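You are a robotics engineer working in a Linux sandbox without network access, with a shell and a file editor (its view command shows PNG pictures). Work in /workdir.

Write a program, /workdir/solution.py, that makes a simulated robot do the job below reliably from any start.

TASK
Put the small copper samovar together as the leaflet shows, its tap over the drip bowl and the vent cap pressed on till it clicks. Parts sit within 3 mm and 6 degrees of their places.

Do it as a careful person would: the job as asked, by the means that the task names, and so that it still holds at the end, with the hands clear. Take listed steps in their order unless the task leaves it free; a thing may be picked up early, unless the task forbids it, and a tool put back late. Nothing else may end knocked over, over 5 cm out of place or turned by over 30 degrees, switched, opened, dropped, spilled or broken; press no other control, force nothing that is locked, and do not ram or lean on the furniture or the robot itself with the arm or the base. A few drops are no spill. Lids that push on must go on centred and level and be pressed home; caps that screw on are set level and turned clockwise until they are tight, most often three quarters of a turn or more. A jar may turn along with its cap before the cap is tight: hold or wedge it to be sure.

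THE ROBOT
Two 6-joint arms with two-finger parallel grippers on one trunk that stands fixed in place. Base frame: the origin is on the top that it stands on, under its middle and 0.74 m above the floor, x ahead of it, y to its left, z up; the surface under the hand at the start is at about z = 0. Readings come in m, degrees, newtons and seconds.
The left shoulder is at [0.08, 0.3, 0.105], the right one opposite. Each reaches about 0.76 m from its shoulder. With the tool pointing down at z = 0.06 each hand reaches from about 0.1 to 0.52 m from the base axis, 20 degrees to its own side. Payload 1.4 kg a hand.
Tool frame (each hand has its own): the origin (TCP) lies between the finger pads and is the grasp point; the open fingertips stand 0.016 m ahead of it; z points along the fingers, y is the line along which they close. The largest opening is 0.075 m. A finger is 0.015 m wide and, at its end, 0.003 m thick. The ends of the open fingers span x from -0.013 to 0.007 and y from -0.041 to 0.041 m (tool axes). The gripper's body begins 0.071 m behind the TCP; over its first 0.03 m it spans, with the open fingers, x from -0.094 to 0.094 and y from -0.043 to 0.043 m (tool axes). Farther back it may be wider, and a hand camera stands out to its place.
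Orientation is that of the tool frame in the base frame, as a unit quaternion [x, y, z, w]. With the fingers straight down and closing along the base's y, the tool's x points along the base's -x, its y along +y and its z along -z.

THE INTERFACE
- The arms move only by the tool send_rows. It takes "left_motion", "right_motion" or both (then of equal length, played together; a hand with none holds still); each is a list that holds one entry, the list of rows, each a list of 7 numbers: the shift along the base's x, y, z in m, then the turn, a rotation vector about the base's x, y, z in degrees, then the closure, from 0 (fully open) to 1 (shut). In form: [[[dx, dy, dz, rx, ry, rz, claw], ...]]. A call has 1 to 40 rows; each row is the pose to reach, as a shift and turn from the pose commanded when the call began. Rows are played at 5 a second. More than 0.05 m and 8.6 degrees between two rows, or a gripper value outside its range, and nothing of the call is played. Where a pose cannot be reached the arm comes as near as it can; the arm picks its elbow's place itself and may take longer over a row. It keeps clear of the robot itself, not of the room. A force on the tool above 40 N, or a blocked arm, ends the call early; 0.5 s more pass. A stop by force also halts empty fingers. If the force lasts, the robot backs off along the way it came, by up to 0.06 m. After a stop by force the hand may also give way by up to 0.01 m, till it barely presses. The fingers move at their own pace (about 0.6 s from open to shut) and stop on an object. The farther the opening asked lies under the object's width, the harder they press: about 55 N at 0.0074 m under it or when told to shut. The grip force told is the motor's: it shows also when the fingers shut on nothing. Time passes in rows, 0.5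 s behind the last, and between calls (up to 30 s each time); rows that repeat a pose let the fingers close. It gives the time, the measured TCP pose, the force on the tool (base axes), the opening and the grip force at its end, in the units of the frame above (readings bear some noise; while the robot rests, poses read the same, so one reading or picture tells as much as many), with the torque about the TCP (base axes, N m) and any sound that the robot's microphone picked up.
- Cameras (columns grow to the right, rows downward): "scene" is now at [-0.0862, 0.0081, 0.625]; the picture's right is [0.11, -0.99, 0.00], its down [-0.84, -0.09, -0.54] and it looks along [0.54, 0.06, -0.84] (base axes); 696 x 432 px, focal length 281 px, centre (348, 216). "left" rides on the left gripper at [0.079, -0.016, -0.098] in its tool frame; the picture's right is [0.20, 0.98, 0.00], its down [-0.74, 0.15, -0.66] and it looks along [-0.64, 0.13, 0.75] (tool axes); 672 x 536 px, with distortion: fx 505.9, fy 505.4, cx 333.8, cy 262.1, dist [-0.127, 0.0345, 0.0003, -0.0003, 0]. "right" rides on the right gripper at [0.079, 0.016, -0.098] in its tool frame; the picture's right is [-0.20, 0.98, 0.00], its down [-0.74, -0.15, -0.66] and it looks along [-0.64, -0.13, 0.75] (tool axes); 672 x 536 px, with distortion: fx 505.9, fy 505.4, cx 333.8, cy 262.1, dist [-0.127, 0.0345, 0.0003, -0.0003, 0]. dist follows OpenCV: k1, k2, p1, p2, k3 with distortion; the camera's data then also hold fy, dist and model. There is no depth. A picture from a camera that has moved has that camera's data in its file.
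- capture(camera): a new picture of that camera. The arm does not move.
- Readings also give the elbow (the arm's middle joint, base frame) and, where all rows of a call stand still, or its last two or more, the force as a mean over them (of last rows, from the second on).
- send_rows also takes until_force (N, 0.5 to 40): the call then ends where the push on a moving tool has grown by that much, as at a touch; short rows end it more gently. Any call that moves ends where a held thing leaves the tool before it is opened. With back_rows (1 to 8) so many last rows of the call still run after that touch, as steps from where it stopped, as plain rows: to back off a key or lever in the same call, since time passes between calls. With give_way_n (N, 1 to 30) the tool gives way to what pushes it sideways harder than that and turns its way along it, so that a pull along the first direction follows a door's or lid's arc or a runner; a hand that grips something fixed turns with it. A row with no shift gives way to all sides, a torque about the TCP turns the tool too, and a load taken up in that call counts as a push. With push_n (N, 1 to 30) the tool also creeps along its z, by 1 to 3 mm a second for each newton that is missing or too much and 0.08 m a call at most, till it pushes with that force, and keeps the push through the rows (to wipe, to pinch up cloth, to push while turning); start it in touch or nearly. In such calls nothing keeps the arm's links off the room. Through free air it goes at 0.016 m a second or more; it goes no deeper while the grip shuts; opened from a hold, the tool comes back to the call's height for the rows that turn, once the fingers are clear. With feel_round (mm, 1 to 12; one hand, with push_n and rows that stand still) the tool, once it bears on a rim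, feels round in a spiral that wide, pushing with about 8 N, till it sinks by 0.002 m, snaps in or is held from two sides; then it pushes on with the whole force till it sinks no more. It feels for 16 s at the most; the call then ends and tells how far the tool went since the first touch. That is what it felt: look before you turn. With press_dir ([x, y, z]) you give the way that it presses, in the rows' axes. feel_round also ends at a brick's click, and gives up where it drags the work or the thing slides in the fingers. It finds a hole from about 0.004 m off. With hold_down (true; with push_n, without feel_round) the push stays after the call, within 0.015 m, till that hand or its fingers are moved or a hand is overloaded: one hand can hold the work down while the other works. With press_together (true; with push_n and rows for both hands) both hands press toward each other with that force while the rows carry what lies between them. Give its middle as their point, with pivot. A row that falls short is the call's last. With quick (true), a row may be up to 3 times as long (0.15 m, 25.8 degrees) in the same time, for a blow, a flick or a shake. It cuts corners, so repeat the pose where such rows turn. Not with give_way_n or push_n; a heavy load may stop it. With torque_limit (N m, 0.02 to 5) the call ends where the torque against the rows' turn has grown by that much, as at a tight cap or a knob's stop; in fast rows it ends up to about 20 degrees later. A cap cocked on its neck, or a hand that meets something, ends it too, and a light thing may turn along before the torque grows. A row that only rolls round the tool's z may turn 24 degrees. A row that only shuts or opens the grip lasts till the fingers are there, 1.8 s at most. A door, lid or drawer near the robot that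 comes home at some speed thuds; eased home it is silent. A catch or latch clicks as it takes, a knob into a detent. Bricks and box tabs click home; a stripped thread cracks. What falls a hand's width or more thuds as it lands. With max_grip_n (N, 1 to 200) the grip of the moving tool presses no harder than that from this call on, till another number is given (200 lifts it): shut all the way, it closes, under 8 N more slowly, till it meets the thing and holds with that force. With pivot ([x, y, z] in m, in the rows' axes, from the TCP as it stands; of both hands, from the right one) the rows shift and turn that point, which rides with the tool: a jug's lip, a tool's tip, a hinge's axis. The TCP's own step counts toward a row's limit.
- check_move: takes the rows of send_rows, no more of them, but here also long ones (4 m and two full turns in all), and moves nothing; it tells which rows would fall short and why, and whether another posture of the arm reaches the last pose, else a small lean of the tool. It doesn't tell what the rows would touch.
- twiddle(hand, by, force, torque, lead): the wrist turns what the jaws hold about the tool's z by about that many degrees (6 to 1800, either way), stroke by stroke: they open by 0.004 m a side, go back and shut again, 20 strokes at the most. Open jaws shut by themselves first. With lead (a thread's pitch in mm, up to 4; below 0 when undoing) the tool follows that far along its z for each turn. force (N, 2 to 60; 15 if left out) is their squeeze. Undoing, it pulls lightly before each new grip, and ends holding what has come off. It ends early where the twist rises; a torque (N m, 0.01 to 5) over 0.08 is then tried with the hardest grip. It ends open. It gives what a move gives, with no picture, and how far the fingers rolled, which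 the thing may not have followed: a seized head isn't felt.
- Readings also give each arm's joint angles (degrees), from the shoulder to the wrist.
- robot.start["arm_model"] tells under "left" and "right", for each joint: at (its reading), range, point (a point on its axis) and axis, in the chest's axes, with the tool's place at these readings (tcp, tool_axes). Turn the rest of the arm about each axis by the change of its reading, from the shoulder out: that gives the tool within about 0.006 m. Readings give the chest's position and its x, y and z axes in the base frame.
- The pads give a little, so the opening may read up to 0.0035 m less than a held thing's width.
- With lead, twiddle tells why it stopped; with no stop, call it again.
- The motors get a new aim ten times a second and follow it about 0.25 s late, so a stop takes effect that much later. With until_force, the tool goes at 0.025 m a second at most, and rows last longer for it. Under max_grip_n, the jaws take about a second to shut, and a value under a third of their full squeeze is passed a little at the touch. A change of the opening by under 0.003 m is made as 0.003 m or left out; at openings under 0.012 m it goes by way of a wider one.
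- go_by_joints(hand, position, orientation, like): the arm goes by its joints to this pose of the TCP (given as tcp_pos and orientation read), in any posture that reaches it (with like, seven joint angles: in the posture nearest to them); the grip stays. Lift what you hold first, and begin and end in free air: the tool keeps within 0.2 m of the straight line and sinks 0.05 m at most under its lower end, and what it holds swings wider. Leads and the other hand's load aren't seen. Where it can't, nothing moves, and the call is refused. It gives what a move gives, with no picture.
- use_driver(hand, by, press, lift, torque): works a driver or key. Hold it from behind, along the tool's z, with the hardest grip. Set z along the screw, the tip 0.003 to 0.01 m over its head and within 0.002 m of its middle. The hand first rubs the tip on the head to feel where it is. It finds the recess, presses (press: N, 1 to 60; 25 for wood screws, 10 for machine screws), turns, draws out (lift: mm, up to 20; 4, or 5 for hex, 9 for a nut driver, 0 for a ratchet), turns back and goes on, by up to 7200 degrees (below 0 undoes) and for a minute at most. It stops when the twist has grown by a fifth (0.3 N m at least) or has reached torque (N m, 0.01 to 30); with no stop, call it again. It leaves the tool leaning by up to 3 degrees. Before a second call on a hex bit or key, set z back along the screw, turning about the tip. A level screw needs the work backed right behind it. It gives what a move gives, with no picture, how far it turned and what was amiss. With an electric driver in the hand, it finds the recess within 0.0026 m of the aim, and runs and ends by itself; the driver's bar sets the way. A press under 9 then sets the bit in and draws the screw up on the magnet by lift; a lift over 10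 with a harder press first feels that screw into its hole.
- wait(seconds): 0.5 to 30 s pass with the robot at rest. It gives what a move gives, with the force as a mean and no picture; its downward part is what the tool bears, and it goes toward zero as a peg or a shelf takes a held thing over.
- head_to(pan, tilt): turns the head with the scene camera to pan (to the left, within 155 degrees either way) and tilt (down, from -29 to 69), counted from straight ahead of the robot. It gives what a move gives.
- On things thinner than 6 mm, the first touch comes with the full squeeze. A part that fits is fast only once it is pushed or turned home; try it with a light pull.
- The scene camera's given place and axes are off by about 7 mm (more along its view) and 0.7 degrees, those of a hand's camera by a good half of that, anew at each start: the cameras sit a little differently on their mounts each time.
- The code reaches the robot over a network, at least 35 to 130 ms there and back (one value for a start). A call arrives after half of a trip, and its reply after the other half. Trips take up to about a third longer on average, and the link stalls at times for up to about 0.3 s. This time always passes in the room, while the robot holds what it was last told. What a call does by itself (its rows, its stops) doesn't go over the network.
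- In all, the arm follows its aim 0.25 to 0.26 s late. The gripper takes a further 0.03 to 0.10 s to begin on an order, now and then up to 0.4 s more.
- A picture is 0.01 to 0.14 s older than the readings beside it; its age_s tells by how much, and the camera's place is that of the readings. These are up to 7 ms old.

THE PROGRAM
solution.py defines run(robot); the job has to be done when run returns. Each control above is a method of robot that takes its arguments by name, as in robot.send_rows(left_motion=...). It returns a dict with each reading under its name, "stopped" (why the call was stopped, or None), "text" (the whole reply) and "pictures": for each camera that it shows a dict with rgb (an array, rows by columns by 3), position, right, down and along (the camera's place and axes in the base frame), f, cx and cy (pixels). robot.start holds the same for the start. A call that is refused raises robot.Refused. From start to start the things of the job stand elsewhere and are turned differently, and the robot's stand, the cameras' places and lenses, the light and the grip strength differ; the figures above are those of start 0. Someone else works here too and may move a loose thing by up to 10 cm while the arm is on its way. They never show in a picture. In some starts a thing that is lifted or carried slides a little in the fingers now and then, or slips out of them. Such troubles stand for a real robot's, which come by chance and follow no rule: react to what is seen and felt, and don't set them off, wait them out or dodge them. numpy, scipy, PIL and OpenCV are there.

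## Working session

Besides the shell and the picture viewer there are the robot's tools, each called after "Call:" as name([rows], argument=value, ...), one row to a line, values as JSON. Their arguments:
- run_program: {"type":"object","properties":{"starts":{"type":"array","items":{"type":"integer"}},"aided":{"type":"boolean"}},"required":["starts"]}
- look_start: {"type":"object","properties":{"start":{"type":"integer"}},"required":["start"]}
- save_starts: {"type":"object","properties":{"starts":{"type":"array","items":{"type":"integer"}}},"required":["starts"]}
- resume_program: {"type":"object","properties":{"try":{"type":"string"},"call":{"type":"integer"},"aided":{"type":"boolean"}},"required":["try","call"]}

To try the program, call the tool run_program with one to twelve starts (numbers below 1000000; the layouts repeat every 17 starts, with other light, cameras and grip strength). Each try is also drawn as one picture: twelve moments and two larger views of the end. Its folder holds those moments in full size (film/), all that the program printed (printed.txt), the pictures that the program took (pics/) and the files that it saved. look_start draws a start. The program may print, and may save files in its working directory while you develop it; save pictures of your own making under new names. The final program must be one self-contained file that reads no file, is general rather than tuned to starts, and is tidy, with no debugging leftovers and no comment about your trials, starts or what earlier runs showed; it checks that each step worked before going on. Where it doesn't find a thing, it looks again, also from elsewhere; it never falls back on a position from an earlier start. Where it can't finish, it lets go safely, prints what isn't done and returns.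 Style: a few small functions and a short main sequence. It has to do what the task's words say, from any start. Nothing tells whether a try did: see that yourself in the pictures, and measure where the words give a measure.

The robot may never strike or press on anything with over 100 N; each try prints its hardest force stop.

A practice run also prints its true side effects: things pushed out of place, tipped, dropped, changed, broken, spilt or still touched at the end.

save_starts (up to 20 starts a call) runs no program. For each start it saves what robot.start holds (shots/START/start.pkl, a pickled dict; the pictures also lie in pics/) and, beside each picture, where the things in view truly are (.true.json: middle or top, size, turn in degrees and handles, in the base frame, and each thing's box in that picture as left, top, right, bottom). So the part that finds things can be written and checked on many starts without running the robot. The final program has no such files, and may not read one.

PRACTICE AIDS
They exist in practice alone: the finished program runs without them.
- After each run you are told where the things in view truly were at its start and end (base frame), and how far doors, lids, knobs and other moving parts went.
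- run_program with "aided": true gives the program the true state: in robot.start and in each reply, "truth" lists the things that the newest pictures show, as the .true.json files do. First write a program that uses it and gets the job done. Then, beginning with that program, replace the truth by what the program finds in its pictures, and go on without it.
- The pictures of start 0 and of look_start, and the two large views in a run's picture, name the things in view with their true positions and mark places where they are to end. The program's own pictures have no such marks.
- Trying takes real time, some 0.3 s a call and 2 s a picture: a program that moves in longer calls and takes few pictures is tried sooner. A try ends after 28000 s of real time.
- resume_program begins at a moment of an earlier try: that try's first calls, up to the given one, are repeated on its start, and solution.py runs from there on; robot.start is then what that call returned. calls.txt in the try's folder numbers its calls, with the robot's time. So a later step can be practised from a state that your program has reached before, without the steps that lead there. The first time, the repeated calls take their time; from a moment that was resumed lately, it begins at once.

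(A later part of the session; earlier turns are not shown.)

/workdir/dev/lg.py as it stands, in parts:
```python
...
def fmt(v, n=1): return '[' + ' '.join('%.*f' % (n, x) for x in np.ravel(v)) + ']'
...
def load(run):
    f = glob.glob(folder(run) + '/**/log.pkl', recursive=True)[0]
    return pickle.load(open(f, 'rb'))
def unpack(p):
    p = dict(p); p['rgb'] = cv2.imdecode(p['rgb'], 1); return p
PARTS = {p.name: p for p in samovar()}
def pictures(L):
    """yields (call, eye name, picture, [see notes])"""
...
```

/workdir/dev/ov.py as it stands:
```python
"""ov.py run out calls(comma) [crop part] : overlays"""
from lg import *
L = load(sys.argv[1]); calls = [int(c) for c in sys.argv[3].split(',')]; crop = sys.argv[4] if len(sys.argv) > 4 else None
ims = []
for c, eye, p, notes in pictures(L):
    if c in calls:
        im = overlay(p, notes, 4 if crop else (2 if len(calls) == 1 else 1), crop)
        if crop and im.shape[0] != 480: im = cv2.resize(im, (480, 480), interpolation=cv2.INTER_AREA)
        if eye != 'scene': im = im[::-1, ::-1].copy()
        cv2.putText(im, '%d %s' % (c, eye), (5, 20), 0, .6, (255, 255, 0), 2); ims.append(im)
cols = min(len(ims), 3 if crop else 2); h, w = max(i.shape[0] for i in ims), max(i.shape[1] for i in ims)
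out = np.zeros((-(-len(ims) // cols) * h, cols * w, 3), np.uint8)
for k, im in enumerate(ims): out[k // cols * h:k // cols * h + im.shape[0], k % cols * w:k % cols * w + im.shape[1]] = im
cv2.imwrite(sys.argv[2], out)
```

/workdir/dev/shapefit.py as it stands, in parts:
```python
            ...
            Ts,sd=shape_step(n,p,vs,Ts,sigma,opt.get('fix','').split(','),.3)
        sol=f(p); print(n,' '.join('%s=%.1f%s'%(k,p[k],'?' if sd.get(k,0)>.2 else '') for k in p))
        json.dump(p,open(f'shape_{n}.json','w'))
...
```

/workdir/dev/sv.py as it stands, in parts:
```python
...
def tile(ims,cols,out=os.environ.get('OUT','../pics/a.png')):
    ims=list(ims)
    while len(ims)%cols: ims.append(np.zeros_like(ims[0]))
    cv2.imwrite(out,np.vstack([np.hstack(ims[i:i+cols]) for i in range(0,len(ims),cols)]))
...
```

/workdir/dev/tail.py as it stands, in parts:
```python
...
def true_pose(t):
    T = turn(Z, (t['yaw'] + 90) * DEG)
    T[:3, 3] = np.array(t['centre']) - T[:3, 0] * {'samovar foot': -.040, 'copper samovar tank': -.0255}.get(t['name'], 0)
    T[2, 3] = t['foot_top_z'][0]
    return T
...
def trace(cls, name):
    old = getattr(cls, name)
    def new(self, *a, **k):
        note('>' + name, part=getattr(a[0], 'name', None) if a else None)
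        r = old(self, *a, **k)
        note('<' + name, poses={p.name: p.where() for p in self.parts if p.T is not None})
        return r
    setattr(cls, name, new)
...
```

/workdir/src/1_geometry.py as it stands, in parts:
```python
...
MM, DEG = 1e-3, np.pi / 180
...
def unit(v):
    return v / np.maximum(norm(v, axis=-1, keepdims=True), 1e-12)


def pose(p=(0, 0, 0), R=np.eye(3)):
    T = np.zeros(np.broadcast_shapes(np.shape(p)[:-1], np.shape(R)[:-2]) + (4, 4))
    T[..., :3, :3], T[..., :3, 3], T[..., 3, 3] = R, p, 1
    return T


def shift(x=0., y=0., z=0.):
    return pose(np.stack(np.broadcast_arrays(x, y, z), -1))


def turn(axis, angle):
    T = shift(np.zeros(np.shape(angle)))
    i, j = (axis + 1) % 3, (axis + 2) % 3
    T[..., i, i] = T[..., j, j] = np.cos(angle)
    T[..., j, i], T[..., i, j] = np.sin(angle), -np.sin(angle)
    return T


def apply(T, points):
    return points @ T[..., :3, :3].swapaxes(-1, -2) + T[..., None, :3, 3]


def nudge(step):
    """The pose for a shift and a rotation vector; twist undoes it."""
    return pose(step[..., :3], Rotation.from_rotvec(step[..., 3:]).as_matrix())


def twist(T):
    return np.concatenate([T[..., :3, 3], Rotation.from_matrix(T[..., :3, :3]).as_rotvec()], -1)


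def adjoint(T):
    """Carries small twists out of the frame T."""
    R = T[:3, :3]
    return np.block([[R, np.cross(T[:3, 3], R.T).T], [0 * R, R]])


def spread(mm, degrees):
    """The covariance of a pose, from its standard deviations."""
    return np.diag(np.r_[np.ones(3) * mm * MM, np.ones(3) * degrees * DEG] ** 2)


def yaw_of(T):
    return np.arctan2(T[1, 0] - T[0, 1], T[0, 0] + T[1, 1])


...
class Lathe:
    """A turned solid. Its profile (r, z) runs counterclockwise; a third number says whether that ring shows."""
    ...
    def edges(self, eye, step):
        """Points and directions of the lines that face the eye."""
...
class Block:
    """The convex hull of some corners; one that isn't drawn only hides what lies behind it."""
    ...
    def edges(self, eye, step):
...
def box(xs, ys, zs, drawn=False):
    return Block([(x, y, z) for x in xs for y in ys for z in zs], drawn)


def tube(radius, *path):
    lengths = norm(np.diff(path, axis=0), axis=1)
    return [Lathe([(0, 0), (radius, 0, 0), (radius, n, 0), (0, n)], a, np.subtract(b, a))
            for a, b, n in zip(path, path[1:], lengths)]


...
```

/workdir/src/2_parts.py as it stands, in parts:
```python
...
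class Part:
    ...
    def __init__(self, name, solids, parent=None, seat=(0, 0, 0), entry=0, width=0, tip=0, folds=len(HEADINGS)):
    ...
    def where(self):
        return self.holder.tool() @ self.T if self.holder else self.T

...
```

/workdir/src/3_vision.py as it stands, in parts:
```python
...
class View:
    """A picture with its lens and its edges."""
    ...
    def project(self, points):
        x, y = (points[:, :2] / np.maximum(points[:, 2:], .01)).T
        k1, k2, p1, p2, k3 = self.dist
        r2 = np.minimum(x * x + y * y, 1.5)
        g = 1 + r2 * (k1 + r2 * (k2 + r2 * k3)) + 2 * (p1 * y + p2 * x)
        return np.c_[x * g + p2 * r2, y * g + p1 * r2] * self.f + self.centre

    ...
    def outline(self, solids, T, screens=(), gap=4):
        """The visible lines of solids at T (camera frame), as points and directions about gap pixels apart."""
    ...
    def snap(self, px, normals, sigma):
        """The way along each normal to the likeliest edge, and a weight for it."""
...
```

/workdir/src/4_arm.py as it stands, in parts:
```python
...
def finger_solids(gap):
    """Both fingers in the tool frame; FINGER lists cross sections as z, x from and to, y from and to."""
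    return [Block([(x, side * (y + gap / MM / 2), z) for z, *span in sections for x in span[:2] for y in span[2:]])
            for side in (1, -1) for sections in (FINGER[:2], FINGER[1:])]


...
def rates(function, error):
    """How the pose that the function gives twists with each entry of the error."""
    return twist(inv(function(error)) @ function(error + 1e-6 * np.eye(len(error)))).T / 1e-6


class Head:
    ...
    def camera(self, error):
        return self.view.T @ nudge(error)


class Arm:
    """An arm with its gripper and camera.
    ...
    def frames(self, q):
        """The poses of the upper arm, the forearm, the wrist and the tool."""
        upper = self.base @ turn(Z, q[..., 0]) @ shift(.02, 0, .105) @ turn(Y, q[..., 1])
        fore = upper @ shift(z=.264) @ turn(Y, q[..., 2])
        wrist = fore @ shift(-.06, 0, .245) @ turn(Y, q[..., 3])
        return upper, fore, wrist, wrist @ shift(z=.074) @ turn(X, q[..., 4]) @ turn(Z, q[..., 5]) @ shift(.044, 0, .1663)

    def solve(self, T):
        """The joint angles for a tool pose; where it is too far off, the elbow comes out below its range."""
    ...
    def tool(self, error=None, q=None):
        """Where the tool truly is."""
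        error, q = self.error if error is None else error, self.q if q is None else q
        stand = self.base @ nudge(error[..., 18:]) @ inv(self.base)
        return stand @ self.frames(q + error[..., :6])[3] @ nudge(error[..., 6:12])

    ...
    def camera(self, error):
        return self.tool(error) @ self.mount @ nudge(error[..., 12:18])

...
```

```bash
cd /workdir/dev; export OMP_NUM_THREADS=1; python3 lg.py 012_start7 all 158 183 | cut -c1-150 | grep -v "play.*open 66"; python3 ov.py 012_start7 /tmp/a.png 164,169,172,174,182 
```

```text
158  play r tool [425.1 -158.2 90.3] lag [-1.9 -0.2 0.5] [0.2 0.3 0.7] F [-0.4 0.1 3.0] open 65.9 
159  play r tool [425.2 -158.1 89.9] lag [-1.8 -0.1 0.1] [0.3 0.2 0.8] F [-0.3 0.4 2.0] open 65.9 
160  see r lid  ok 0.76 inn [0.3 -0.3 0.2] [-0.2 0.2 -0.1] sd [0.7 0.7 0.6]  est-true [-4.2 -0.9 0.4]
161  play r tool [440.4 -146.7 59.2] lag [-1.9 -1.5 1.6] [-0.1 0.4 0.8] F [-2.2 -1.9 1.8] open 65.9 
162  see r lid  ok 0.71 inn [-1.1 2.0 0.1] [-0.1 0.1 0.2] sd [0.4 0.4 0.4] MOVED est-true [-5.2 1.1 0.4]
163  play r tool [446.7 -136.0 38.9] lag [-2.1 -1.1 0.4] [-0.2 0.4 0.4] F [-0.5 -0.2 3.5] open 65.9 
164  play r tool [449.0 -133.7 31.8] lag [-3.0 -1.2 -1.1] [-0.4 0.6 0.6] F [-5.6 -2.9 0.0] open 65.9 
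165  play r tool [450.1 -133.3 32.7] lag [-2.8 -0.9 -1.6] [-0.3 0.4 0.5] F [-5.8 -2.8 -0.4] open 65.9 
166  play r tool [450.0 -133.1 32.8] lag [-2.9 -0.7 -1.5] [-0.2 0.4 0.7] F [2.1 -2.0 3.3] open 50.9 
166 >take right
167  play r tool [451.4 -132.2 84.6] lag [-1.5 0.3 -3.6] [-0.3 0.2 0.7] F [0.7 -0.4 -4.7] open 50.9 load [456.2 -127.7 57.9] tilt 0.2
168  see r lid HELD ok 0.60 inn [-0.1 0.1 0.4] [0.1 0.1 0.1] sd [0.5 0.5 0.5]  
168 >put lid
169  play r tool [389.0 7.6 217.8] lag [-3.3 -1.0 3.3] [0.3 0.2 0.6] F [-5.6 -5.8 -8.2] open 50.9 load [393.5 12.6 191.5] tilt 0.4
170  play r tool [388.5 7.4 216.9] lag [-3.8 -1.2 2.4] [0.1 0.3 0.6] F [-5.2 -5.7 -5.3] open 50.9 load [392.9 12.3 190.6] tilt 0.4
171  see r lid HELD ok 0.57 inn [-0.1 -0.0 0.1] [-0.0 0.0 0.2] sd [0.2 0.2 0.1]  
171  see r tank  ok 0.44 inn [1.9 1.1 -2.7] [1.4 5.9 1.7] sd [0.9 1.0 0.6] MOVED est-true [-0.9 5.0 -2.2]
171 >line_up lid
172  play r tool [400.0 6.6 203.6] lag [-6.5 -2.6 0.3] [-0.5 1.1 0.3] F [-7.7 -5.3 -6.7] open 50.9 load [404.1 11.0 177.2] tilt 1.0
173  see r lid HELD ok 0.57 inn [-0.0 -0.0 0.0] [0.0 -0.0 0.1] sd [0.1 0.1 0.1]  
173  see r tank  ok 0.52 inn [1.7 -2.5 -0.7] [-0.6 -2.2 -1.4] sd [1.6 0.9 0.5]  est-true [-0.5 3.4 -2.6]
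174  play r tool [402.1 8.0 195.1] lag [-5.4 -1.5 -4.0] [-0.6 1.5 -0.1] F [7.1 7.2 3.4] open 50.9 load [406.4 12.6 168.8] tilt 0.4
175  play r tool [402.2 6.8 193.8] lag [-4.4 -1.7 -4.6] [-0.6 1.5 -0.2] F [2.6 3.3 -1.6] open 50.9 load [406.6 11.4 167.5] tilt 0.4
176  play r tool [402.3 7.0 194.1] lag [-3.4 -1.7 -4.3] [-0.6 1.4 -0.2] F [7.0 6.1 4.0] open 50.9 load [406.6 11.6 167.8] tilt 0.3
177  play r tool [401.2 7.0 194.0] lag [-3.4 -1.7 -4.4] [-0.6 1.5 -0.1] F [3.5 2.7 0.0] open 50.9 load [405.5 11.6 167.7] tilt 0.4
177 >lower lid
178  play r tool [400.1 6.6 190.7] lag [-4.5 -2.2 -0.6] [-0.3 1.0 -0.2] F [4.6 3.1 8.4] open 50.9 load [404.7 11.3 164.5] tilt 0.3
179  play r tool [400.6 6.9 189.0] lag [-4.6 -2.0 4.7] [0.1 0.6 -0.1] F [0.8 0.6 13.3] open 50.9 load [405.3 11.9 162.8] tilt 0.8
179 >retreat right
180  play r tool [404.4 8.9 185.4] lag [-0.8 0.1 1.2] [0.5 0.4 -0.2] F [-4.5 -3.9 -3.4] open 61.8 load [409.3 14.0 159.3] tilt 1.2
181  play r tool [384.0 -13.2 239.2] lag [2.3 2.0 -0.7] [0.7 0.1 -0.4] F [-1.0 -0.7 -4.5] open 61.8 
182  see r lid  FAIL 0.12 inn [1.8 5.2 -4.7] [0.5 0.7 1.5] sd [1.1 1.1 2.0]  est-true [2.3 -1.0 46.3]
183 >pick vent cap
```

```bash
cd /workdir/dev; export OMP_NUM_THREADS=1; cat > best.py <<'EOF'
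"""best.py out part runs(comma) n [raw] : the n pictures that show the part largest and wholly, from varied sides"""
from lg import *
out, name, runs, n = sys.argv[1], sys.argv[2], sys.argv[3].split(','), int(sys.argv[4])
C = []
for run in runs:
    for c, eye, p, notes in pictures(load(run)):
        for k in notes:
            if k['part'] == name and k['ok'] and eye != 'scene':
                T = k['fit'][1]; P = apply(T, PARTS[name].sparse); px = P[:, :2] / P[:, 2:] * 505 + (336, 268)
                share = ((px > 0) & (px < (672, 536))).all(1).mean(); e = inv(T)[:3, 3]
                if share > .9: C.append((norm(e), np.arcsin(e[2] / norm(e)), run, c, p, k, eye))
C.sort(key=lambda c: c[0] * (1 + c[1]))
ims = []; used = []
for d, el, run, c, p, k, eye in C:
    e = unit(inv(k['fit'][1])[:3, 3])
    if len(ims) < n and all(norm(e - u) > .15 for u in used):
        used.append(e); pic = unpack(p); v = View(pic); T = k['fit'][1]
        px = v.project(apply(T, PARTS[name].sparse)); lo, hi = px.min(0), px.max(0); r = (hi - lo).max() / 2 + 8; S = 640; s = S / 2 / r
        M = np.array([[-s, 0, S / 2 + s * (lo + hi)[0] / 2], [0, -s, S / 2 + s * (lo + hi)[1] / 2]])
        im = cv2.warpAffine(pic['rgb'][..., ::-1].copy(), M, (S, S), flags=cv2.INTER_CUBIC)
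        if len(sys.argv) < 6:
            for u in v.project(apply(T, v.outline(PARTS[name].solids, T, (), 7 / s)[0])) @ M[:, :2].T + M[:, 2]:
                cv2.circle(im, (int(u[0] * 16), int(u[1] * 16)), 18, (0, 0, 255), -1, cv2.LINE_AA, 4)
        cv2.putText(im, '%s %d d%.0f el%.0f' % (run, c, d / MM, el / DEG), (5, 20), 0, .6, (255, 255, 0), 2); ims.append(im)
while len(ims) % 2: ims.append(ims[0] * 0)
cv2.imwrite(out, np.vstack([np.hstack(ims[i:i + 2]) for i in range(0, len(ims), 2)]))
EOF
R=010_start6,012_start1,012_start4,012_start7,012_start8; python3 best.py /tmp/a.png tank $R 4;  python3 best.py /tmp/b.png lid $R 2; python3 best.py /tmp/c.png teapot $R 2; python3 -c "
import cv2,numpy as np
cv2.imwrite('/tmp/b.png',np.vstack([cv2.imread('/tmp/b.png'),cv2.imread('/tmp/c.png')]))"
```

```text
(no output)
```

View /tmp/a.png

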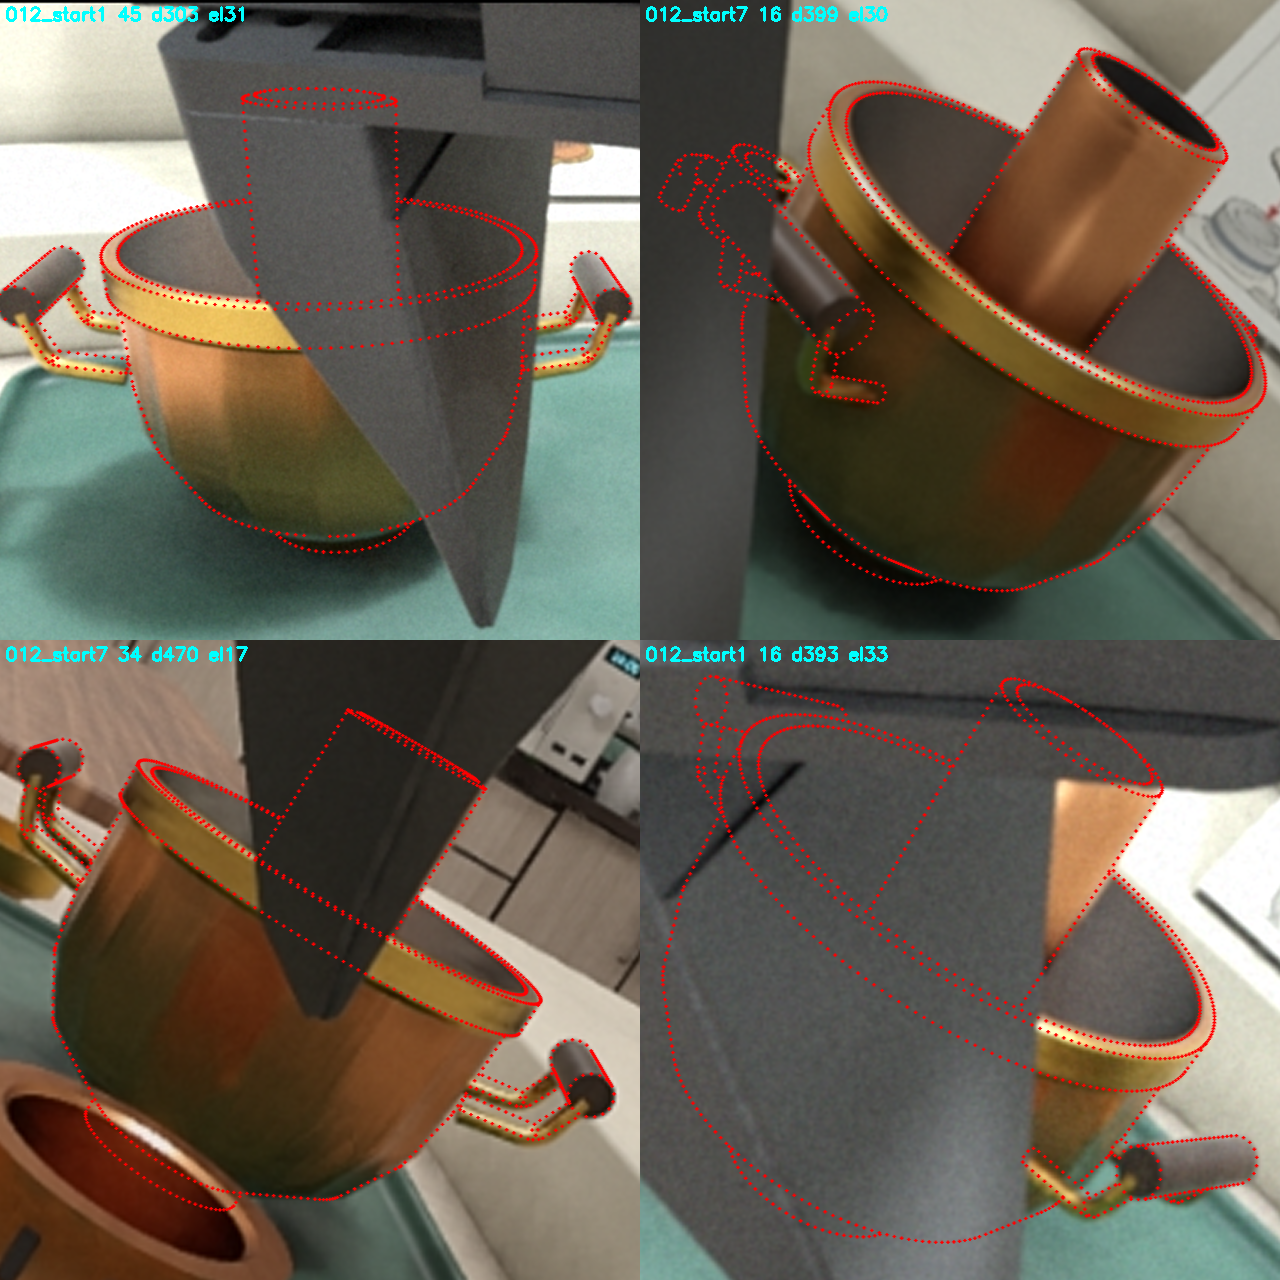

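View /tmp/b.png

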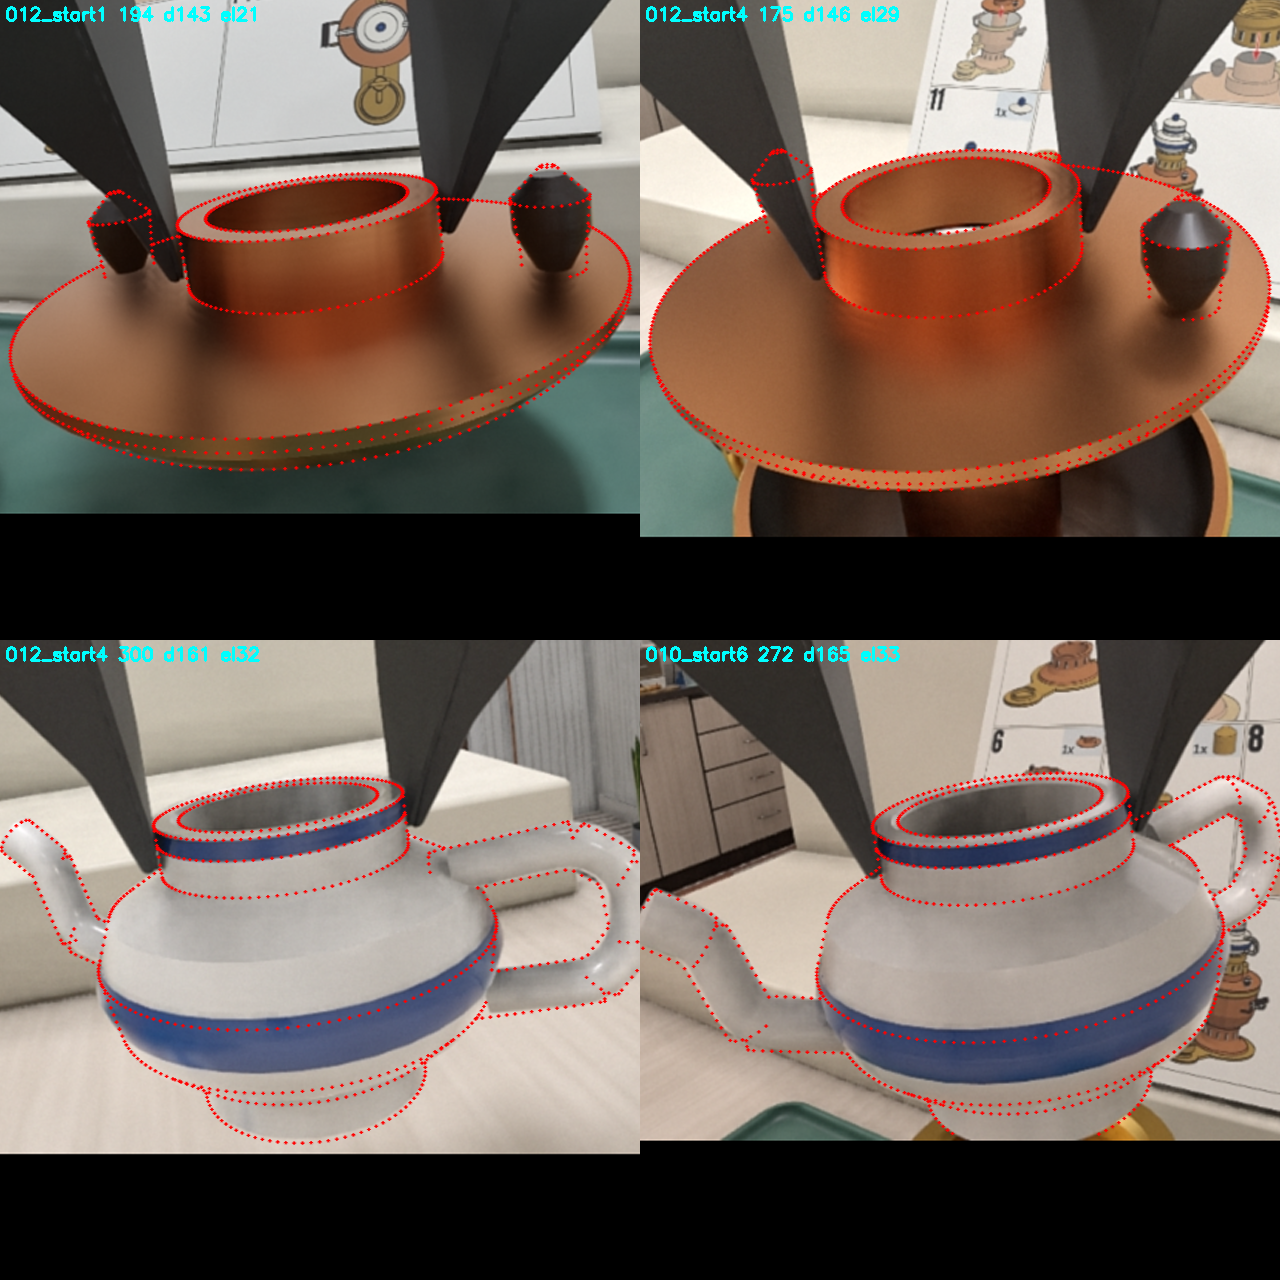

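```bash
cd /workdir/dev; export OMP_NUM_THREADS=1; cat > shapes.py <<'EOF'
from lg import *
import json
class Pm(dict):
    def __call__(s, name, v): return s.setdefault(name, float(v))
def foot(p):
    t=p('t',4)
    return [Lathe([(0,0),(p('R',62),0),(p('R',62),t),(p('r1',49.5),t),(p('r1b',48),p('z1',8.7),1),(p('r2',34.4),p('z2',15),0),(p('r3',30.8),p('z3',22.7),0),(p('r3',30.8),p('z4',40.5),0),(p('r5',33),p('top',44)),(p('r6',25.9),p('top',44),1),(p('r7',24.6),p('z7',42),1),(p('r7',24.6),22),(0,22)]),
            Lathe([(0,0),(p('B',34),0),(p('B',34),t),(p('b1',20.5),t),(p('b1',20.5),p('bz',10)),(p('b2',19.3),p('bz',10)),(p('b3',17.5),p('bz3',8.5)),(p('b3',17.5),t),(0,t)],(-p('x',108),0,0)),
            box((-50,-85),(-26,26),(0,4.8))]
def grate(p):
    return [Lathe([(0,0),(p('R',23),0),(p('R',23),p('t',4.3)),(p('r',6.1),p('t',4.3)),(p('r',6.1),p('z',20.8)),(p('r2',5),p('top',23)),(0,p('top',23))])]
def bowl(p):
    return [Lathe([(0,0),(p('r0',16),0),(p('r0',16),p('z0',6)),(p('r',27),p('z1',14)),(p('r',27),p('top',25.5)),(p('ri',24.4),p('top',25.5)),(p('ri',24.4),p('z2',12.1)),(0,10)])]
def tank(p):
    x=-p('tx',84); zt=p('tz',46.1); hy=p('hy',78.9); hz=p('hz',76.9); hw=p('hw',19)
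    out=[Lathe([(0,0),(p('r0',23.3),0),(p('r0',23.3),p('z0',8)),(p('r1',44.8),p('z1',20),0),(p('r2',53.2),p('z2',35.7),0),(p('r3',56.3),p('z3',53.1),0),(p('r3',56.3),p('z4',80)),(p('r5',58.9),p('z4',80)),(p('r5',58.9),p('z5',89.2)),(p('r6',54.8),p('z5',89.2)),(p('r6',54.8),50),(40,25),(p('rc',19.7),25),(p('rc',19.7),p('zc',125.5),0),(p('rc2',18),p('top',128),0),(p('rc3',16.6),p('top',128)),(p('rc3',16.6),60),(0,60)]),
         Lathe([(0,p('t2',26)),(p('tr',9.7),p('t2',26)),(p('tr',9.7),zt),(p('ti',6.2),zt,1),(p('tj',4.8),p('tzj',44.5),1),(p('tj',4.8),32),(0,32)],(x,0,0))]
    out+=tube(p('pr',4),(-50,0,p('pz',38)),(x+6,0,p('pz',38)))
    out+=tube(p('sr',3.6),(x-6,0,p('s0',34.2)),(-p('s1',101.6),0,p('s2',32.3)),(-p('s3',107.3),0,p('s4',28.5)),(-p('s3',107.3),0,p('s5',17.1)))
    for g in (1,-1):
        out+=[Lathe([(0,-hw),(p('hr',5.4),-hw),(p('hr',5.4),hw),(0,hw)],(0,g*hy,hz),(1,0,0))]
        for e in (1,-1): out+=tube(p('ar',2),(e*p('ax',16),g*53,p('az',56.5)),(e*p('ax',16),g*p('ay',73.6),p('az2',59.5)),(e*p('ax',16),g*hy,73))
    return out
def key(p):
    r=p('hr',14.3); c=p('hc',30.5); t=p('ht',2.7); a=np.arange(7)*2*np.pi/7
    return [Lathe([(0,0),(p('r0',3.6),0),(p('r',4.5),p('z0',2)),(p('r',4.5),p('z1',14)),(p('rc',8.8),p('z1',14)),(p('rc',8.8),p('z2',16.8)),(3,p('z3',19.9)),(0,p('z3',19.9))]),
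            Block([(x,r*np.sin(b),c+p('hv',12.9)*np.cos(b)) for x in (-t,t) for b in a])]
def lid(p):
    knob=[(0,8),(p('k0',2.5),8),(p('ka',6),p('kz0',15),0),(p('k1',7),p('kz1',21)),(p('k2',3),p('kt',26)),(0,p('kt',26))]
    return [Lathe([(p('ri',20.4),p('zt',22.6)),(p('ri',20.4),0),(p('r0',54),0),(p('r0',54),p('z0',5)),(p('R',60),p('z0',5)),(p('R',60),p('z1',7.6)),(p('rc',26),p('z2',9.7)),(p('rc',26),p('zt',22.6)),(p('ri',20.4),p('zt',22.6)),(p('ri',20.4),0)]),
            Lathe(knob,(0,p('ky',47),0)),Lathe(knob,(0,-p('ky',47),0)),
            Lathe([(0,8),(p('vr',3.8),8),(p('vr',3.8),p('vz',15.4)),(0,p('vz',15.4))],(p('vx',43.1),0,0))]
def cap(p):
    return [Lathe([(0,0),(p('r',7.6),0),(p('r',7.6),p('z',13.8)),(p('r2',2.9),p('top',18)),(0,p('top',18))])]
def crown(p):
    return [Lathe([(p('ri',16.5),p('zl',28)),(p('ri',16.5),20),(21.4,20),(21.4,0),(p('r0',26.1),0),(p('r0',26.1),p('z0',19.7),0),(p('r',30.1),p('z1',25.6)),(p('r',30.1),p('top',36)),(p('r2',25.1),p('top',36)),(p('r3',23.2),p('z3',34)),(p('r3',23.2),p('zl',28)),(p('ri',16.5),p('zl',28)),(p('ri',16.5),20)])]
def pot(p):
    out=[Lathe([(0,0),(p('r0',22.1),0),(p('r0',22.1),p('z0',8.2)),(p('r1',32),p('z1',15),0),(p('r2',36.5),p('z2',24.5),1),(p('r3',37),p('z3',33),1),(p('r4',33.5),p('z4',40),0),(p('rn',23.2),p('z5',46.3)),(p('rn',23.2),p('z6',51.8),1),(p('rn',23.2),p('z7',55),1),(p('rn',23.2),p('top',56),0),(p('ri',19.3),p('top',56)),(p('ri2',18.3),54,0),(p('ri2',18.3),p('zi2',44)),(30,30),(0,12)])]
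    out+=tube(p('sr',4.5),(0,33,p('s0',22.8)),(0,p('s1',50),p('s2',29.3)),(0,p('s3',54.6),p('s4',45.4)),(0,p('s5',62.5),p('s6',52)))
    out+=tube(p('hr',3.9),(0,-28,p('h0',41.9)),(0,-p('h1',51.6),p('h2',46.3)),(0,-p('h3',59),p('h4',41.5)),(0,-p('h5',60.8),p('h6',30.4)),(0,-p('h7',54.8),p('h8',21.9)),(0,-33,p('h9',18.1)))
    return out
def infuser(p):
    return [Lathe([(0,0),(p('r0',16.4),0),(p('r',17.8),p('z0',1.2)),(p('r',17.8),p('z1',29.9)),(p('R',23),p('z1',29.9)),(p('R',23),p('top',39)),(p('r2',16.1),p('top',39)),(p('ri',14.8),p('z2',36.3)),(p('ri',14.8),p('z3',2.7)),(0,p('z3',2.7))])]
def top(p):
    return [Lathe([(0,0),(p('r0',12.2),0),(p('r0',12.2),p('z0',6.1)),(p('R',23),p('z0',6.1)),(p('R',23),p('z1',7.9)),(p('k0',5.1),p('z2',11.3)),(p('k1',6.8),p('z3',22.8)),(p('k2',4),p('top',26)),(0,p('top',26))])]
MAKE=dict(zip(PARTS,[foot,grate,bowl,tank,key,lid,cap,crown,pot,infuser,top]))
def params():
    try: P={n:Pm(v) for n,v in json.load(open('/workdir/dev/shapes.json')).items()}
    except FileNotFoundError: P={n:Pm() for n in MAKE}
    for n in MAKE: MAKE[n](P[n])
    return P
def install(P):
    for n in MAKE: PARTS[n].solids=MAKE[n](P[n])
EOF
cat > ba.py <<'EOF'
"""ba.py runs sigmas [parts]: joint fit of shapes, arm errors and poses against the truth"""
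from shapes import *
import time
runs=sys.argv[1].split(','); sigmas=[float(x) for x in sys.argv[2].split(',')]
P=params(); free=sys.argv[3].split(',') if len(sys.argv)>3 else list(MAKE)
idx={}; 
for n in free:
    for k in P[n]: idx[n,k]=len(idx)
NS=len(idx); P0={n:dict(P[n]) for n in P}
class Fake: pass
OBS=[]; ARMS={}
for run in runs:
    L=load(run); fake=Fake(); st=dict(L[0][4]); st['pictures']={c:unpack(p) for c,p in st['pictures'].items()}; fake.start=st
    for side in ('left','right'): ARMS[run,side]=a=Arm(fake,side); a.i=NS+24*(len(ARMS)-1)
    for c,eye,p,notes in pictures(L):
        notes=list({k['part']:k for k in notes if k['ok'] and k['fit'][0]>.42 and k['truth']}.values())
        if eye=='scene' or not notes: continue
        a=ARMS[run,eye]; a.error=notes[-1]['error'].copy(); a.error[6:12]=0
        OBS.append((run,c,a,p,[dict(k,Tc=k['fit'][1]) for k in notes],np.zeros(6)))
N=NS+24*len(ARMS); print(len(OBS),'pictures',NS,'params')
for it,sigma in enumerate(sigmas):
    t0=time.time(); install(P)
    ALT={n:[MAKE[n](Pm({**P[n],k:P[n][k]+.02})) for k in P[n]] for n in free}
    H=np.zeros((N,N)); g=np.zeros(N); back=[]; stat={n:[] for n in MAKE}
    for (n,k),i in idx.items(): H[i,i]+=1/.25**2
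    for a in ARMS.values():
        W=inv(a.doubt); W[6:12,6:12]*=1e4; H[a.i:a.i+24,a.i:a.i+24]+=W; g[a.i:a.i+24]-=W@a.error
    for run,c,a,p,notes,drift in OBS:
        v=View.__new__(View); pic=unpack(p); View.evidence=lambda s,a:0; v.__init__(pic)
        a.q=notes[0]['q']; err=a.error.copy(); err[6:12]+=drift; cam=a.camera(err); R=rates(a.camera,err)
        m=6+6*len(notes); A=np.zeros((m,m)); B=np.zeros((m,N)); b=np.zeros(m); A[:6,:6]=inv(Arm.DRIFT); b[:6]=-A[:6,:6]@drift
        for j,k in enumerate(notes):
            n=k['part']; part=PARTS[n]; T=k['Tc']; s=slice(6+6*j,12+6*j); t=k['truth']
            screens=[(PARTS[x].solids if x!='hand' else finger_solids(k['opening'])+[box((-95,28),(-90,90),(-72,-90))],S) for x,S in k['screens']]
            eye=inv(T)[:3,3]; step=4*norm(eye)/v.f[0]
            pts,ways=v.outline(part.solids,T,screens); A[s,s]+=np.eye(6)*10
            if len(pts)<10: continue
            px,nn=v.trace(T,pts,ways); off,w=v.snap(px,nn,sigma); score=w.sum()/(len(w)+5); w=w/sigma**2*.25
            J=v.rates(T,pts,nn); A[s,s]+=(J.T*w)@J; b[s]+=(J.T*w)@off
            if n in free:
                K=np.zeros((len(pts),len(ALT[n]))); base=[x.edges(eye,step) for x in part.solids]
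                for i,alt in enumerate(ALT[n]):
                    same=lambda x,y:(x.rz.tobytes()+x.T.tobytes()==y.rz.tobytes()+y.T.tobytes()) if isinstance(x,Lathe) else x.corners.tobytes()==y.corners.tobytes()
                    P2,D2=(np.vstack(x) for x in zip(*(e if same(x,y) else x.edges(eye,step) for x,y,e in zip(alt,part.solids,base))))
                    d,ii=cKDTree(np.c_[P2,D2*.003]).query(np.c_[pts,ways*.003])
                    K[:,i]=np.where(d<1e-4,((v.project(apply(T,P2[ii]))-px)*nn).sum(1)/.02,0)
                cols=[idx[n,x] for x in P[n]]; H[np.ix_(cols,cols)]+=(K.T*w)@K; g[cols]+=(K.T*w)@off; B[s,cols]+=(J.T*w)@K
            if k['held'] or t['tilt']>0:
                W=inv(spread(3,3)); A[s,s]+=W; b[s]-=W@twist(inv(k['fit'][1])@T); stat[n].append((score,np.nan,np.nan,np.nan)); continue
            true=true_pose(t)
            if part.folds==24: true=pose(true[:3,3])@turn(Z,yaw_of(cam@T))
            elif part.folds==2 and abs(yaw_of(inv(true)@cam@T))>2: true=true@turn(Z,np.pi)
            G=inv(cam)@true; r=twist(inv(G)@T); D=adjoint(inv(G))@R
            C=spread(np.r_[.35,.35,.3 if k['seated'] else .1],np.r_[.15,.15,.4]); 
            e=apply(T,part.middle)[0]; stat[n].append((score,(norm(e)/norm(apply(G,part.middle)[0])-1)*100,norm(r[:3])/MM,norm(r[3:])/DEG))
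            chi=r@inv(C+spread(1,.5))@r; W=inv(C)/(1+chi/12)**2
            M=np.zeros((6,m)); M[:,s]=np.eye(6); M[:,:6]=D[:,6:12]; sl=slice(a.i,a.i+24)
            A+=M.T@W@M; b-=M.T@W@r; B[:,sl]+=M.T@W@D; H[sl,sl]+=D.T@W@D; g[sl]-=D.T@W@r
        Ai=inv(A); used=np.flatnonzero(abs(B).sum(0)); Bu=B[:,used]; H[np.ix_(used,used)]-=Bu.T@Ai@Bu; g[used]-=Bu.T@Ai@b; back.append((Ai@b,Ai@Bu,used))
    d=np.linalg.solve(H,g); sd=np.sqrt(np.diag(inv(H)))
    for (n,k),i in idx.items(): P[n][k]+=d[i]
    for a in ARMS.values(): a.error+=d[a.i:a.i+24]
    for (run,c,a,p,notes,drift),(x,Y_,used) in zip(OBS,back):
        x=x-Y_@d[used]; drift+=x[:6]
        for j,k in enumerate(notes): k['Tc']=k['Tc']@nudge(x[6+6*j:12+6*j])
    print(it,sigma,'%.0fs'%(time.time()-t0),'max step %.2f'%abs(d[:NS]).max(),' '.join('%.2f'%np.mean([s[0] for s in stat[n]]) for n in MAKE),flush=True)
json.dump(P,open('shapes.json','w'))
for n in free: print(n,len(stat[n]),fmt(np.nanmedian(stat[n],0),2),' '.join('%s=%.1f%s'%(k,P[n][k],'?' if sd[idx[n,k]]>.15 else '') for k in P[n]))
D=np.array([o[5] for o in OBS]); print('drift sd',fmt(D.std(0)[:3]/MM,2),fmt(D.std(0)[3:]/DEG,2))
for key,a in ARMS.items(): print(key,fmt(a.error[:6]/DEG),fmt(a.error[12:15]/MM),fmt(a.error[15:18]/DEG),fmt(a.error[18:21]/MM),fmt(a.error[21:]/DEG))
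pickle.dump([(run,c,a.name,a.error,notes[0]['q'],drift,[(k['part'],k['Tc'],k['held']) for k in notes]) for run,c,a,p,notes,drift in OBS],open('/tmp/ba.pkl','wb'))
EOF
R=010_start6,012_start1,012_start4,012_start7,012_start8; timeout 570 python3 ba.py $R 3,3,2,2,2,1.5,1.5,1.2,1,1,1,1
```

```text
305 pictures 178 params
0 3.0 23s max step 0.81 0.81 0.74 0.58 0.74 0.67 0.78 0.68 0.70 0.67 0.73 0.69
1 3.0 21s max step 0.51 0.82 0.75 0.73 0.75 0.66 0.79 0.68 0.70 0.72 0.73 0.69
2 2.0 20s max step 0.41 0.77 0.69 0.67 0.70 0.63 0.76 0.65 0.66 0.68 0.69 0.66
3 2.0 19s max step 0.36 0.78 0.70 0.69 0.70 0.63 0.76 0.66 0.66 0.69 0.70 0.67
4 2.0 19s max step 0.34 0.79 0.71 0.72 0.71 0.63 0.76 0.66 0.66 0.69 0.70 0.67
5 1.5 18s max step 0.30 0.74 0.69 0.70 0.66 0.60 0.73 0.64 0.63 0.66 0.67 0.64
6 1.5 18s max step 0.26 0.76 0.69 0.72 0.66 0.60 0.74 0.65 0.63 0.66 0.67 0.65
7 1.2 18s max step 0.21 0.71 0.68 0.69 0.62 0.57 0.71 0.63 0.60 0.64 0.65 0.62
8 1.0 18s max step 0.18 0.70 0.67 0.67 0.59 0.55 0.69 0.62 0.58 0.62 0.63 0.60
9 1.0 18s max step 0.15 0.69 0.67 0.67 0.60 0.55 0.70 0.62 0.59 0.62 0.63 0.61
10 1.0 17s max step 0.36 0.71 0.67 0.67 0.61 0.55 0.70 0.62 0.58 0.62 0.63 0.61
11 1.0 17s max step 0.43 0.71 0.67 0.67 0.62 0.55 0.70 0.62 0.58 0.62 0.63 0.61
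foot 74 [0.72 0.00 0.18 0.08] t=3.2 R=62.1 r1=49.2 r1b=48.0 z1=8.1 r2=34.2? z2=14.9? r3=31.2 z3=21.8? z4=41.1? r5=33.1 top=43.4 r6=25.8 r7=24.3 z7=41.6 B=33.9 b1=20.3 bz=9.1 b2=19.8? b3=17.6 bz3=7.5 x=108.1
grate 54 [0.68 0.02 0.16 0.01] R=22.9 t=3.8 r=6.0 z=20.8 r2=5.0 top=21.9
drip bowl 40 [0.70 0.00 0.12 0.04] r0=15.8 z0=6.8? r=26.9 z1=13.4 top=25.3 ri=24.4 z2=12.6
tank 78 [0.63 0.01 0.23 0.13] tx=83.8 tz=45.1 hy=78.9 hz=76.7 hw=19.0 r0=24.2? z0=5.0 r1=44.2 z1=19.3? r2=53.4 z2=35.9? r3=56.1 z3=53.0? z4=79.2 r5=58.6 z5=89.5 r6=54.9 rc=19.8 zc=125.5 rc2=16.7 top=127.6 rc3=16.7 t2=25.3 tr=9.8 ti=6.2 tj=5.0 tzj=43.7 pr=3.9 pz=36.1 sr=3.7 s0=33.3? s1=101.6? s2=30.9? s3=107.2 s4=27.9? s5=16.2? hr=5.5 ar=2.2 ax=16.9 az=55.1 ay=74.6 az2=59.7
tap key 38 [0.57 -0.01 0.17 0.03] hr=14.6 hc=30.8 ht=2.8 r0=3.6 r=4.5 z0=1.8? z1=13.9 rc=8.9 z2=16.9 z3=19.9? hv=12.6
lid 73 [0.69 -0.00 0.11 0.06] k0=2.4 ka=6.7 kz0=15.8 k1=7.0 kz1=22.1 k2=2.8 kt=26.3 ri=20.5 zt=23.4 r0=50.8? z0=5.4 R=59.9 z1=8.4 rc=26.0 z2=10.4 ky=47.0 vr=4.0 vz=16.7 vx=43.1
vent cap 47 [0.65 -0.04 0.24 0.01] r=7.6 z=13.8 r2=3.0 top=17.9
crown 29 [0.58 -0.01 0.10 0.01] ri=16.2 zl=27.9 r0=25.8 z0=19.9 r=29.8 z1=26.0 top=35.9 r2=24.8 r3=23.0 z3=33.8
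teapot 42 [0.63 0.00 0.13 0.13] r0=22.0 z0=7.7 r1=30.6? z1=15.3? r2=36.7 z2=23.0 r3=36.6 z3=31.4 r4=34.0 z4=39.3 rn=23.0 z5=45.3 z6=51.2 z7=54.6 top=55.4 ri=19.6 ri2=18.5 zi2=43.6 sr=4.4 s0=22.3 s1=49.7 s2=29.6 s3=54.3 s4=45.3 s5=62.0 s6=51.3 hr=3.9 h0=41.0 h1=51.5? h2=45.3 h3=58.9 h4=40.3? h5=60.2 h6=29.5? h7=55.1? h8=21.5 h9=17.4?
infuser 46 [0.62 -0.00 0.15 0.02] r0=17.1 r=17.8 z0=0.6 z1=29.4 R=23.0 top=38.4 r2=16.0 ri=14.8 z2=36.2? z3=2.7?
teapot lid 26 [0.61 -0.00 0.14 0.01] r0=13.5? z0=5.6 R=22.9 z1=7.6 k0=5.8 z2=13.0 k1=6.8 z3=22.5 k2=3.9 top=25.5
drift sd [0.28 0.39 0.23] [0.04 0.04 0.03]
('010_start6', 'left') [-0.4 1.0 0.2 1.5 -1.4 1.3] [1.1 0.3 1.3] [0.3 -0.1 -0.1] [8.8 -1.6 -3.8] [0.1 -1.2 -0.0]
('010_start6', 'right') [-0.1 0.5 0.2 1.4 -0.5 -0.1] [1.2 4.2 -6.0] [-0.2 0.0 0.0] [8.0 -0.8 -4.0] [-0.2 -0.8 -0.0]
('012_start1', 'left') [-0.0 0.5 -0.2 -0.8 0.1 1.4] [-1.0 8.4 -0.2] [-0.0 -0.1 -0.0] [-2.3 -0.6 -1.9] [0.2 -0.6 -0.0]
('012_start1', 'right') [-0.7 0.6 -0.4 -0.2 -2.9 -3.9] [-2.5 1.5 -2.0] [0.2 0.1 -0.0] [-0.8 -1.7 -2.7] [-0.3 -0.6 -0.1]
('012_start4', 'left') [0.2 0.6 0.4 2.0 0.4 2.7] [0.7 1.3 -5.1] [-0.4 -0.1 -0.0] [10.4 -0.8 -4.1] [0.4 -1.0 0.0]
('012_start4', 'right') [-0.1 1.3 -0.2 -2.3 -0.9 0.4] [1.3 -2.3 -2.5] [-0.1 0.0 -0.0] [-8.2 -2.0 -1.4] [-0.1 -1.4 -0.0]
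('012_start7', 'left') [-0.1 0.5 -0.2 1.3 -0.6 -1.1] [-3.7 -1.4 11.2] [-0.0 0.0 0.1] [4.9 0.3 -4.7] [0.1 -0.7 -0.0]
('012_start7', 'right') [-0.3 0.5 0.4 1.2 -1.7 -3.4] [1.2 1.4 -0.9] [0.1 0.0 -0.1] [7.9 -0.6 -3.8] [-0.1 -0.8 -0.0]
('012_start8', 'left') [0.3 0.3 -0.3 2.4 0.7 -0.9] [-0.6 -1.6 6.3] [-0.3 0.2 0.1] [9.2 0.9 -5.3] [0.4 -0.5 0.0]
('012_start8', 'right') [-0.3 1.0 0.4 2.2 -0.1 -1.3] [-3.4 1.5 -5.3] [0.3 -0.0 0.0] [11.9 1.9 -4.9] [-0.6 -1.5 -0.0]
```

```bash
cd /workdir/dev; export OMP_NUM_THREADS=1; cat > flex.py <<'EOF'
from lg import *
from scipy.optimize import least_squares
D=pickle.load(open('/tmp/ba.pkl','rb'))
class Fake: pass
ARMS={}
for run in sorted({d[0] for d in D}):
    L=load(run); fake=Fake(); st=dict(L[0][4]); st['pictures']={c:unpack(p) for c,p in st['pictures'].items()}; fake.start=st
    for side in ('left','right'):
        a=ARMS[run,side]=Arm(fake,side); rows=[d for d in D if d[0]==run and d[2]==side and not all(h for _,_,h in d[6]) and not any(h and n in('tank','lid') for n,_,h in d[6])]
        a.Q=np.array([d[4] for d in rows]); E=np.array([d[3] for d in rows]); E[:,6:12]+=np.array([d[5] for d in rows])
        a.CAM=a.tool(E,a.Q)@a.mount@nudge(E[:,12:18]); a.e0=rows[0][3]
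def feats(a,Q):
    up,fo,wr,to=a.frames(Q); com=apply(to,np.array([-.02,0,-.12]))[:,0]; mid=apply(fo,np.array([-.05,0,.13]))[:,0]; mu=apply(up,np.array([0,0,.14]))[:,0]
    yawf=wr@shift(z=.074)
    rollf=to@shift(-.044,0,-.1663)
    def tq(F,ax,p): return np.einsum('ni,ni->n',np.cross(p-F[:,:3,3],[0,0,-1]),F[:,:3,ax])
    return np.c_[tq(up,1,com)+.7*tq(up,1,mid)+.7*tq(up,1,mu),tq(fo,1,com)+.7*tq(fo,1,mid),tq(wr,1,com),tq(yawf,0,com),tq(rollf,2,com)]
for a in ARMS.values(): a.F=feats(a,a.Q)
def res(x,mode,show=False):
    out=[]; c=x[:10]*mode
    for i,a in enumerate(ARMS.values()):
        y=x[10+18*i:28+18*i]; E=np.tile(np.r_[y[:6],np.zeros(6),y[6:]],(len(a.Q),1)); E[:,1:6]+=a.F*c[:5]+np.tanh(a.F/.005)*c[5:]
        T=a.tool(E,a.Q)@a.mount@nudge(E[:,12:18]); r=twist(inv(T@shift(z=.16))@a.CAM@shift(z=.16))/np.r_[[.3*MM]*3,[.08*DEG]*3]
        out+=[r.ravel(),y/np.r_[np.r_[1.2,.8,.8,3.5,1.5,2]*DEG,[4*MM]*3,[.3*DEG]*3,[3*MM]*3,[.4*DEG]*3]]
        if show: print('  ',fmt(y[:6]/DEG),fmt(y[12:15]/MM),fmt(y[15:]/DEG),'rms',fmt(r.std(0),2))
    return np.concatenate(out+[x[:10]])
for mode in (np.zeros(10),np.r_[np.ones(5),np.zeros(5)],np.ones(10)):
    x=np.r_[np.zeros(10),np.concatenate([np.r_[a.e0[:6],a.e0[12:]] for a in ARMS.values()])]
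    s=least_squares(res,x,args=(mode,),max_nfev=6,x_scale=.01); print('cost',round(s.cost),'flex deg/m',fmt(s.x[:5]/DEG),'play deg',fmt(s.x[5:10]/DEG,2))
    if mode.sum()==5: res(s.x,mode,True)
EOF
time python3 flex.py
```

```text
cost 683 flex deg/m [0.0 0.0 0.0 0.0 0.0] play deg [0.00 0.00 0.00 0.00 0.00]
cost 625 flex deg/m [0.3 -0.1 0.4 1.1 -0.1] play deg [-0.00 -0.00 -0.00 -0.00 0.00]
   [-0.4 0.8 0.3 1.5 -1.4 1.3] [8.9 -1.7 -3.6] [0.1 -1.2 -0.0] rms [1.33 1.22 0.75 0.58 0.56 0.41]
   [-0.1 0.4 0.2 1.4 -0.5 -0.1] [8.3 -0.7 -4.2] [-0.2 -0.9 -0.0] rms [1.57 1.24 0.86 0.61 0.51 0.34]
   [-0.1 0.3 -0.0 -0.8 0.1 1.4] [-2.2 -0.8 -1.6] [0.1 -0.6 -0.0] rms [1.56 1.04 0.84 0.62 0.51 0.50]
   [-0.7 0.5 -0.3 -0.1 -2.9 -3.9] [-0.9 -1.6 -2.7] [-0.3 -0.6 -0.1] rms [1.60 0.82 0.66 0.33 0.55 0.46]
   [0.2 0.5 0.5 2.0 0.4 2.7] [10.7 -1.0 -4.0] [0.3 -1.0 0.0] rms [1.72 1.20 0.77 0.42 0.43 0.55]
   [-0.1 1.1 -0.1 -2.3 -0.8 0.4] [-8.1 -1.9 -1.1] [-0.1 -1.4 -0.0] rms [1.36 0.84 0.70 0.49 0.44 0.36]
   [-0.1 0.3 -0.1 1.3 -0.6 -1.1] [5.2 0.2 -4.6] [0.1 -0.7 -0.0] rms [0.84 0.83 0.72 0.68 0.51 0.50]
   [-0.3 0.3 0.4 1.2 -1.7 -3.4] [8.1 -0.5 -3.8] [-0.2 -0.8 -0.0] rms [1.64 1.12 0.69 0.56 0.35 0.36]
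   [0.2 0.1 -0.3 2.5 0.7 -0.9] [9.3 0.7 -5.5] [0.3 -0.5 0.0] rms [1.46 1.05 0.82 0.65 0.62 0.53]
   [-0.3 0.9 0.4 2.3 -0.1 -1.3] [12.1 1.8 -5.3] [-0.6 -1.6 -0.0] rms [0.93 1.13 0.54 0.52 0.48 0.59]
cost 605 flex deg/m [0.2 -0.1 0.3 -0.7 0.6] play deg [0.55 0.08 0.04 0.05 -0.01]
real	0m9.839s
user	0m9.444s
sys	0m0.308s
```

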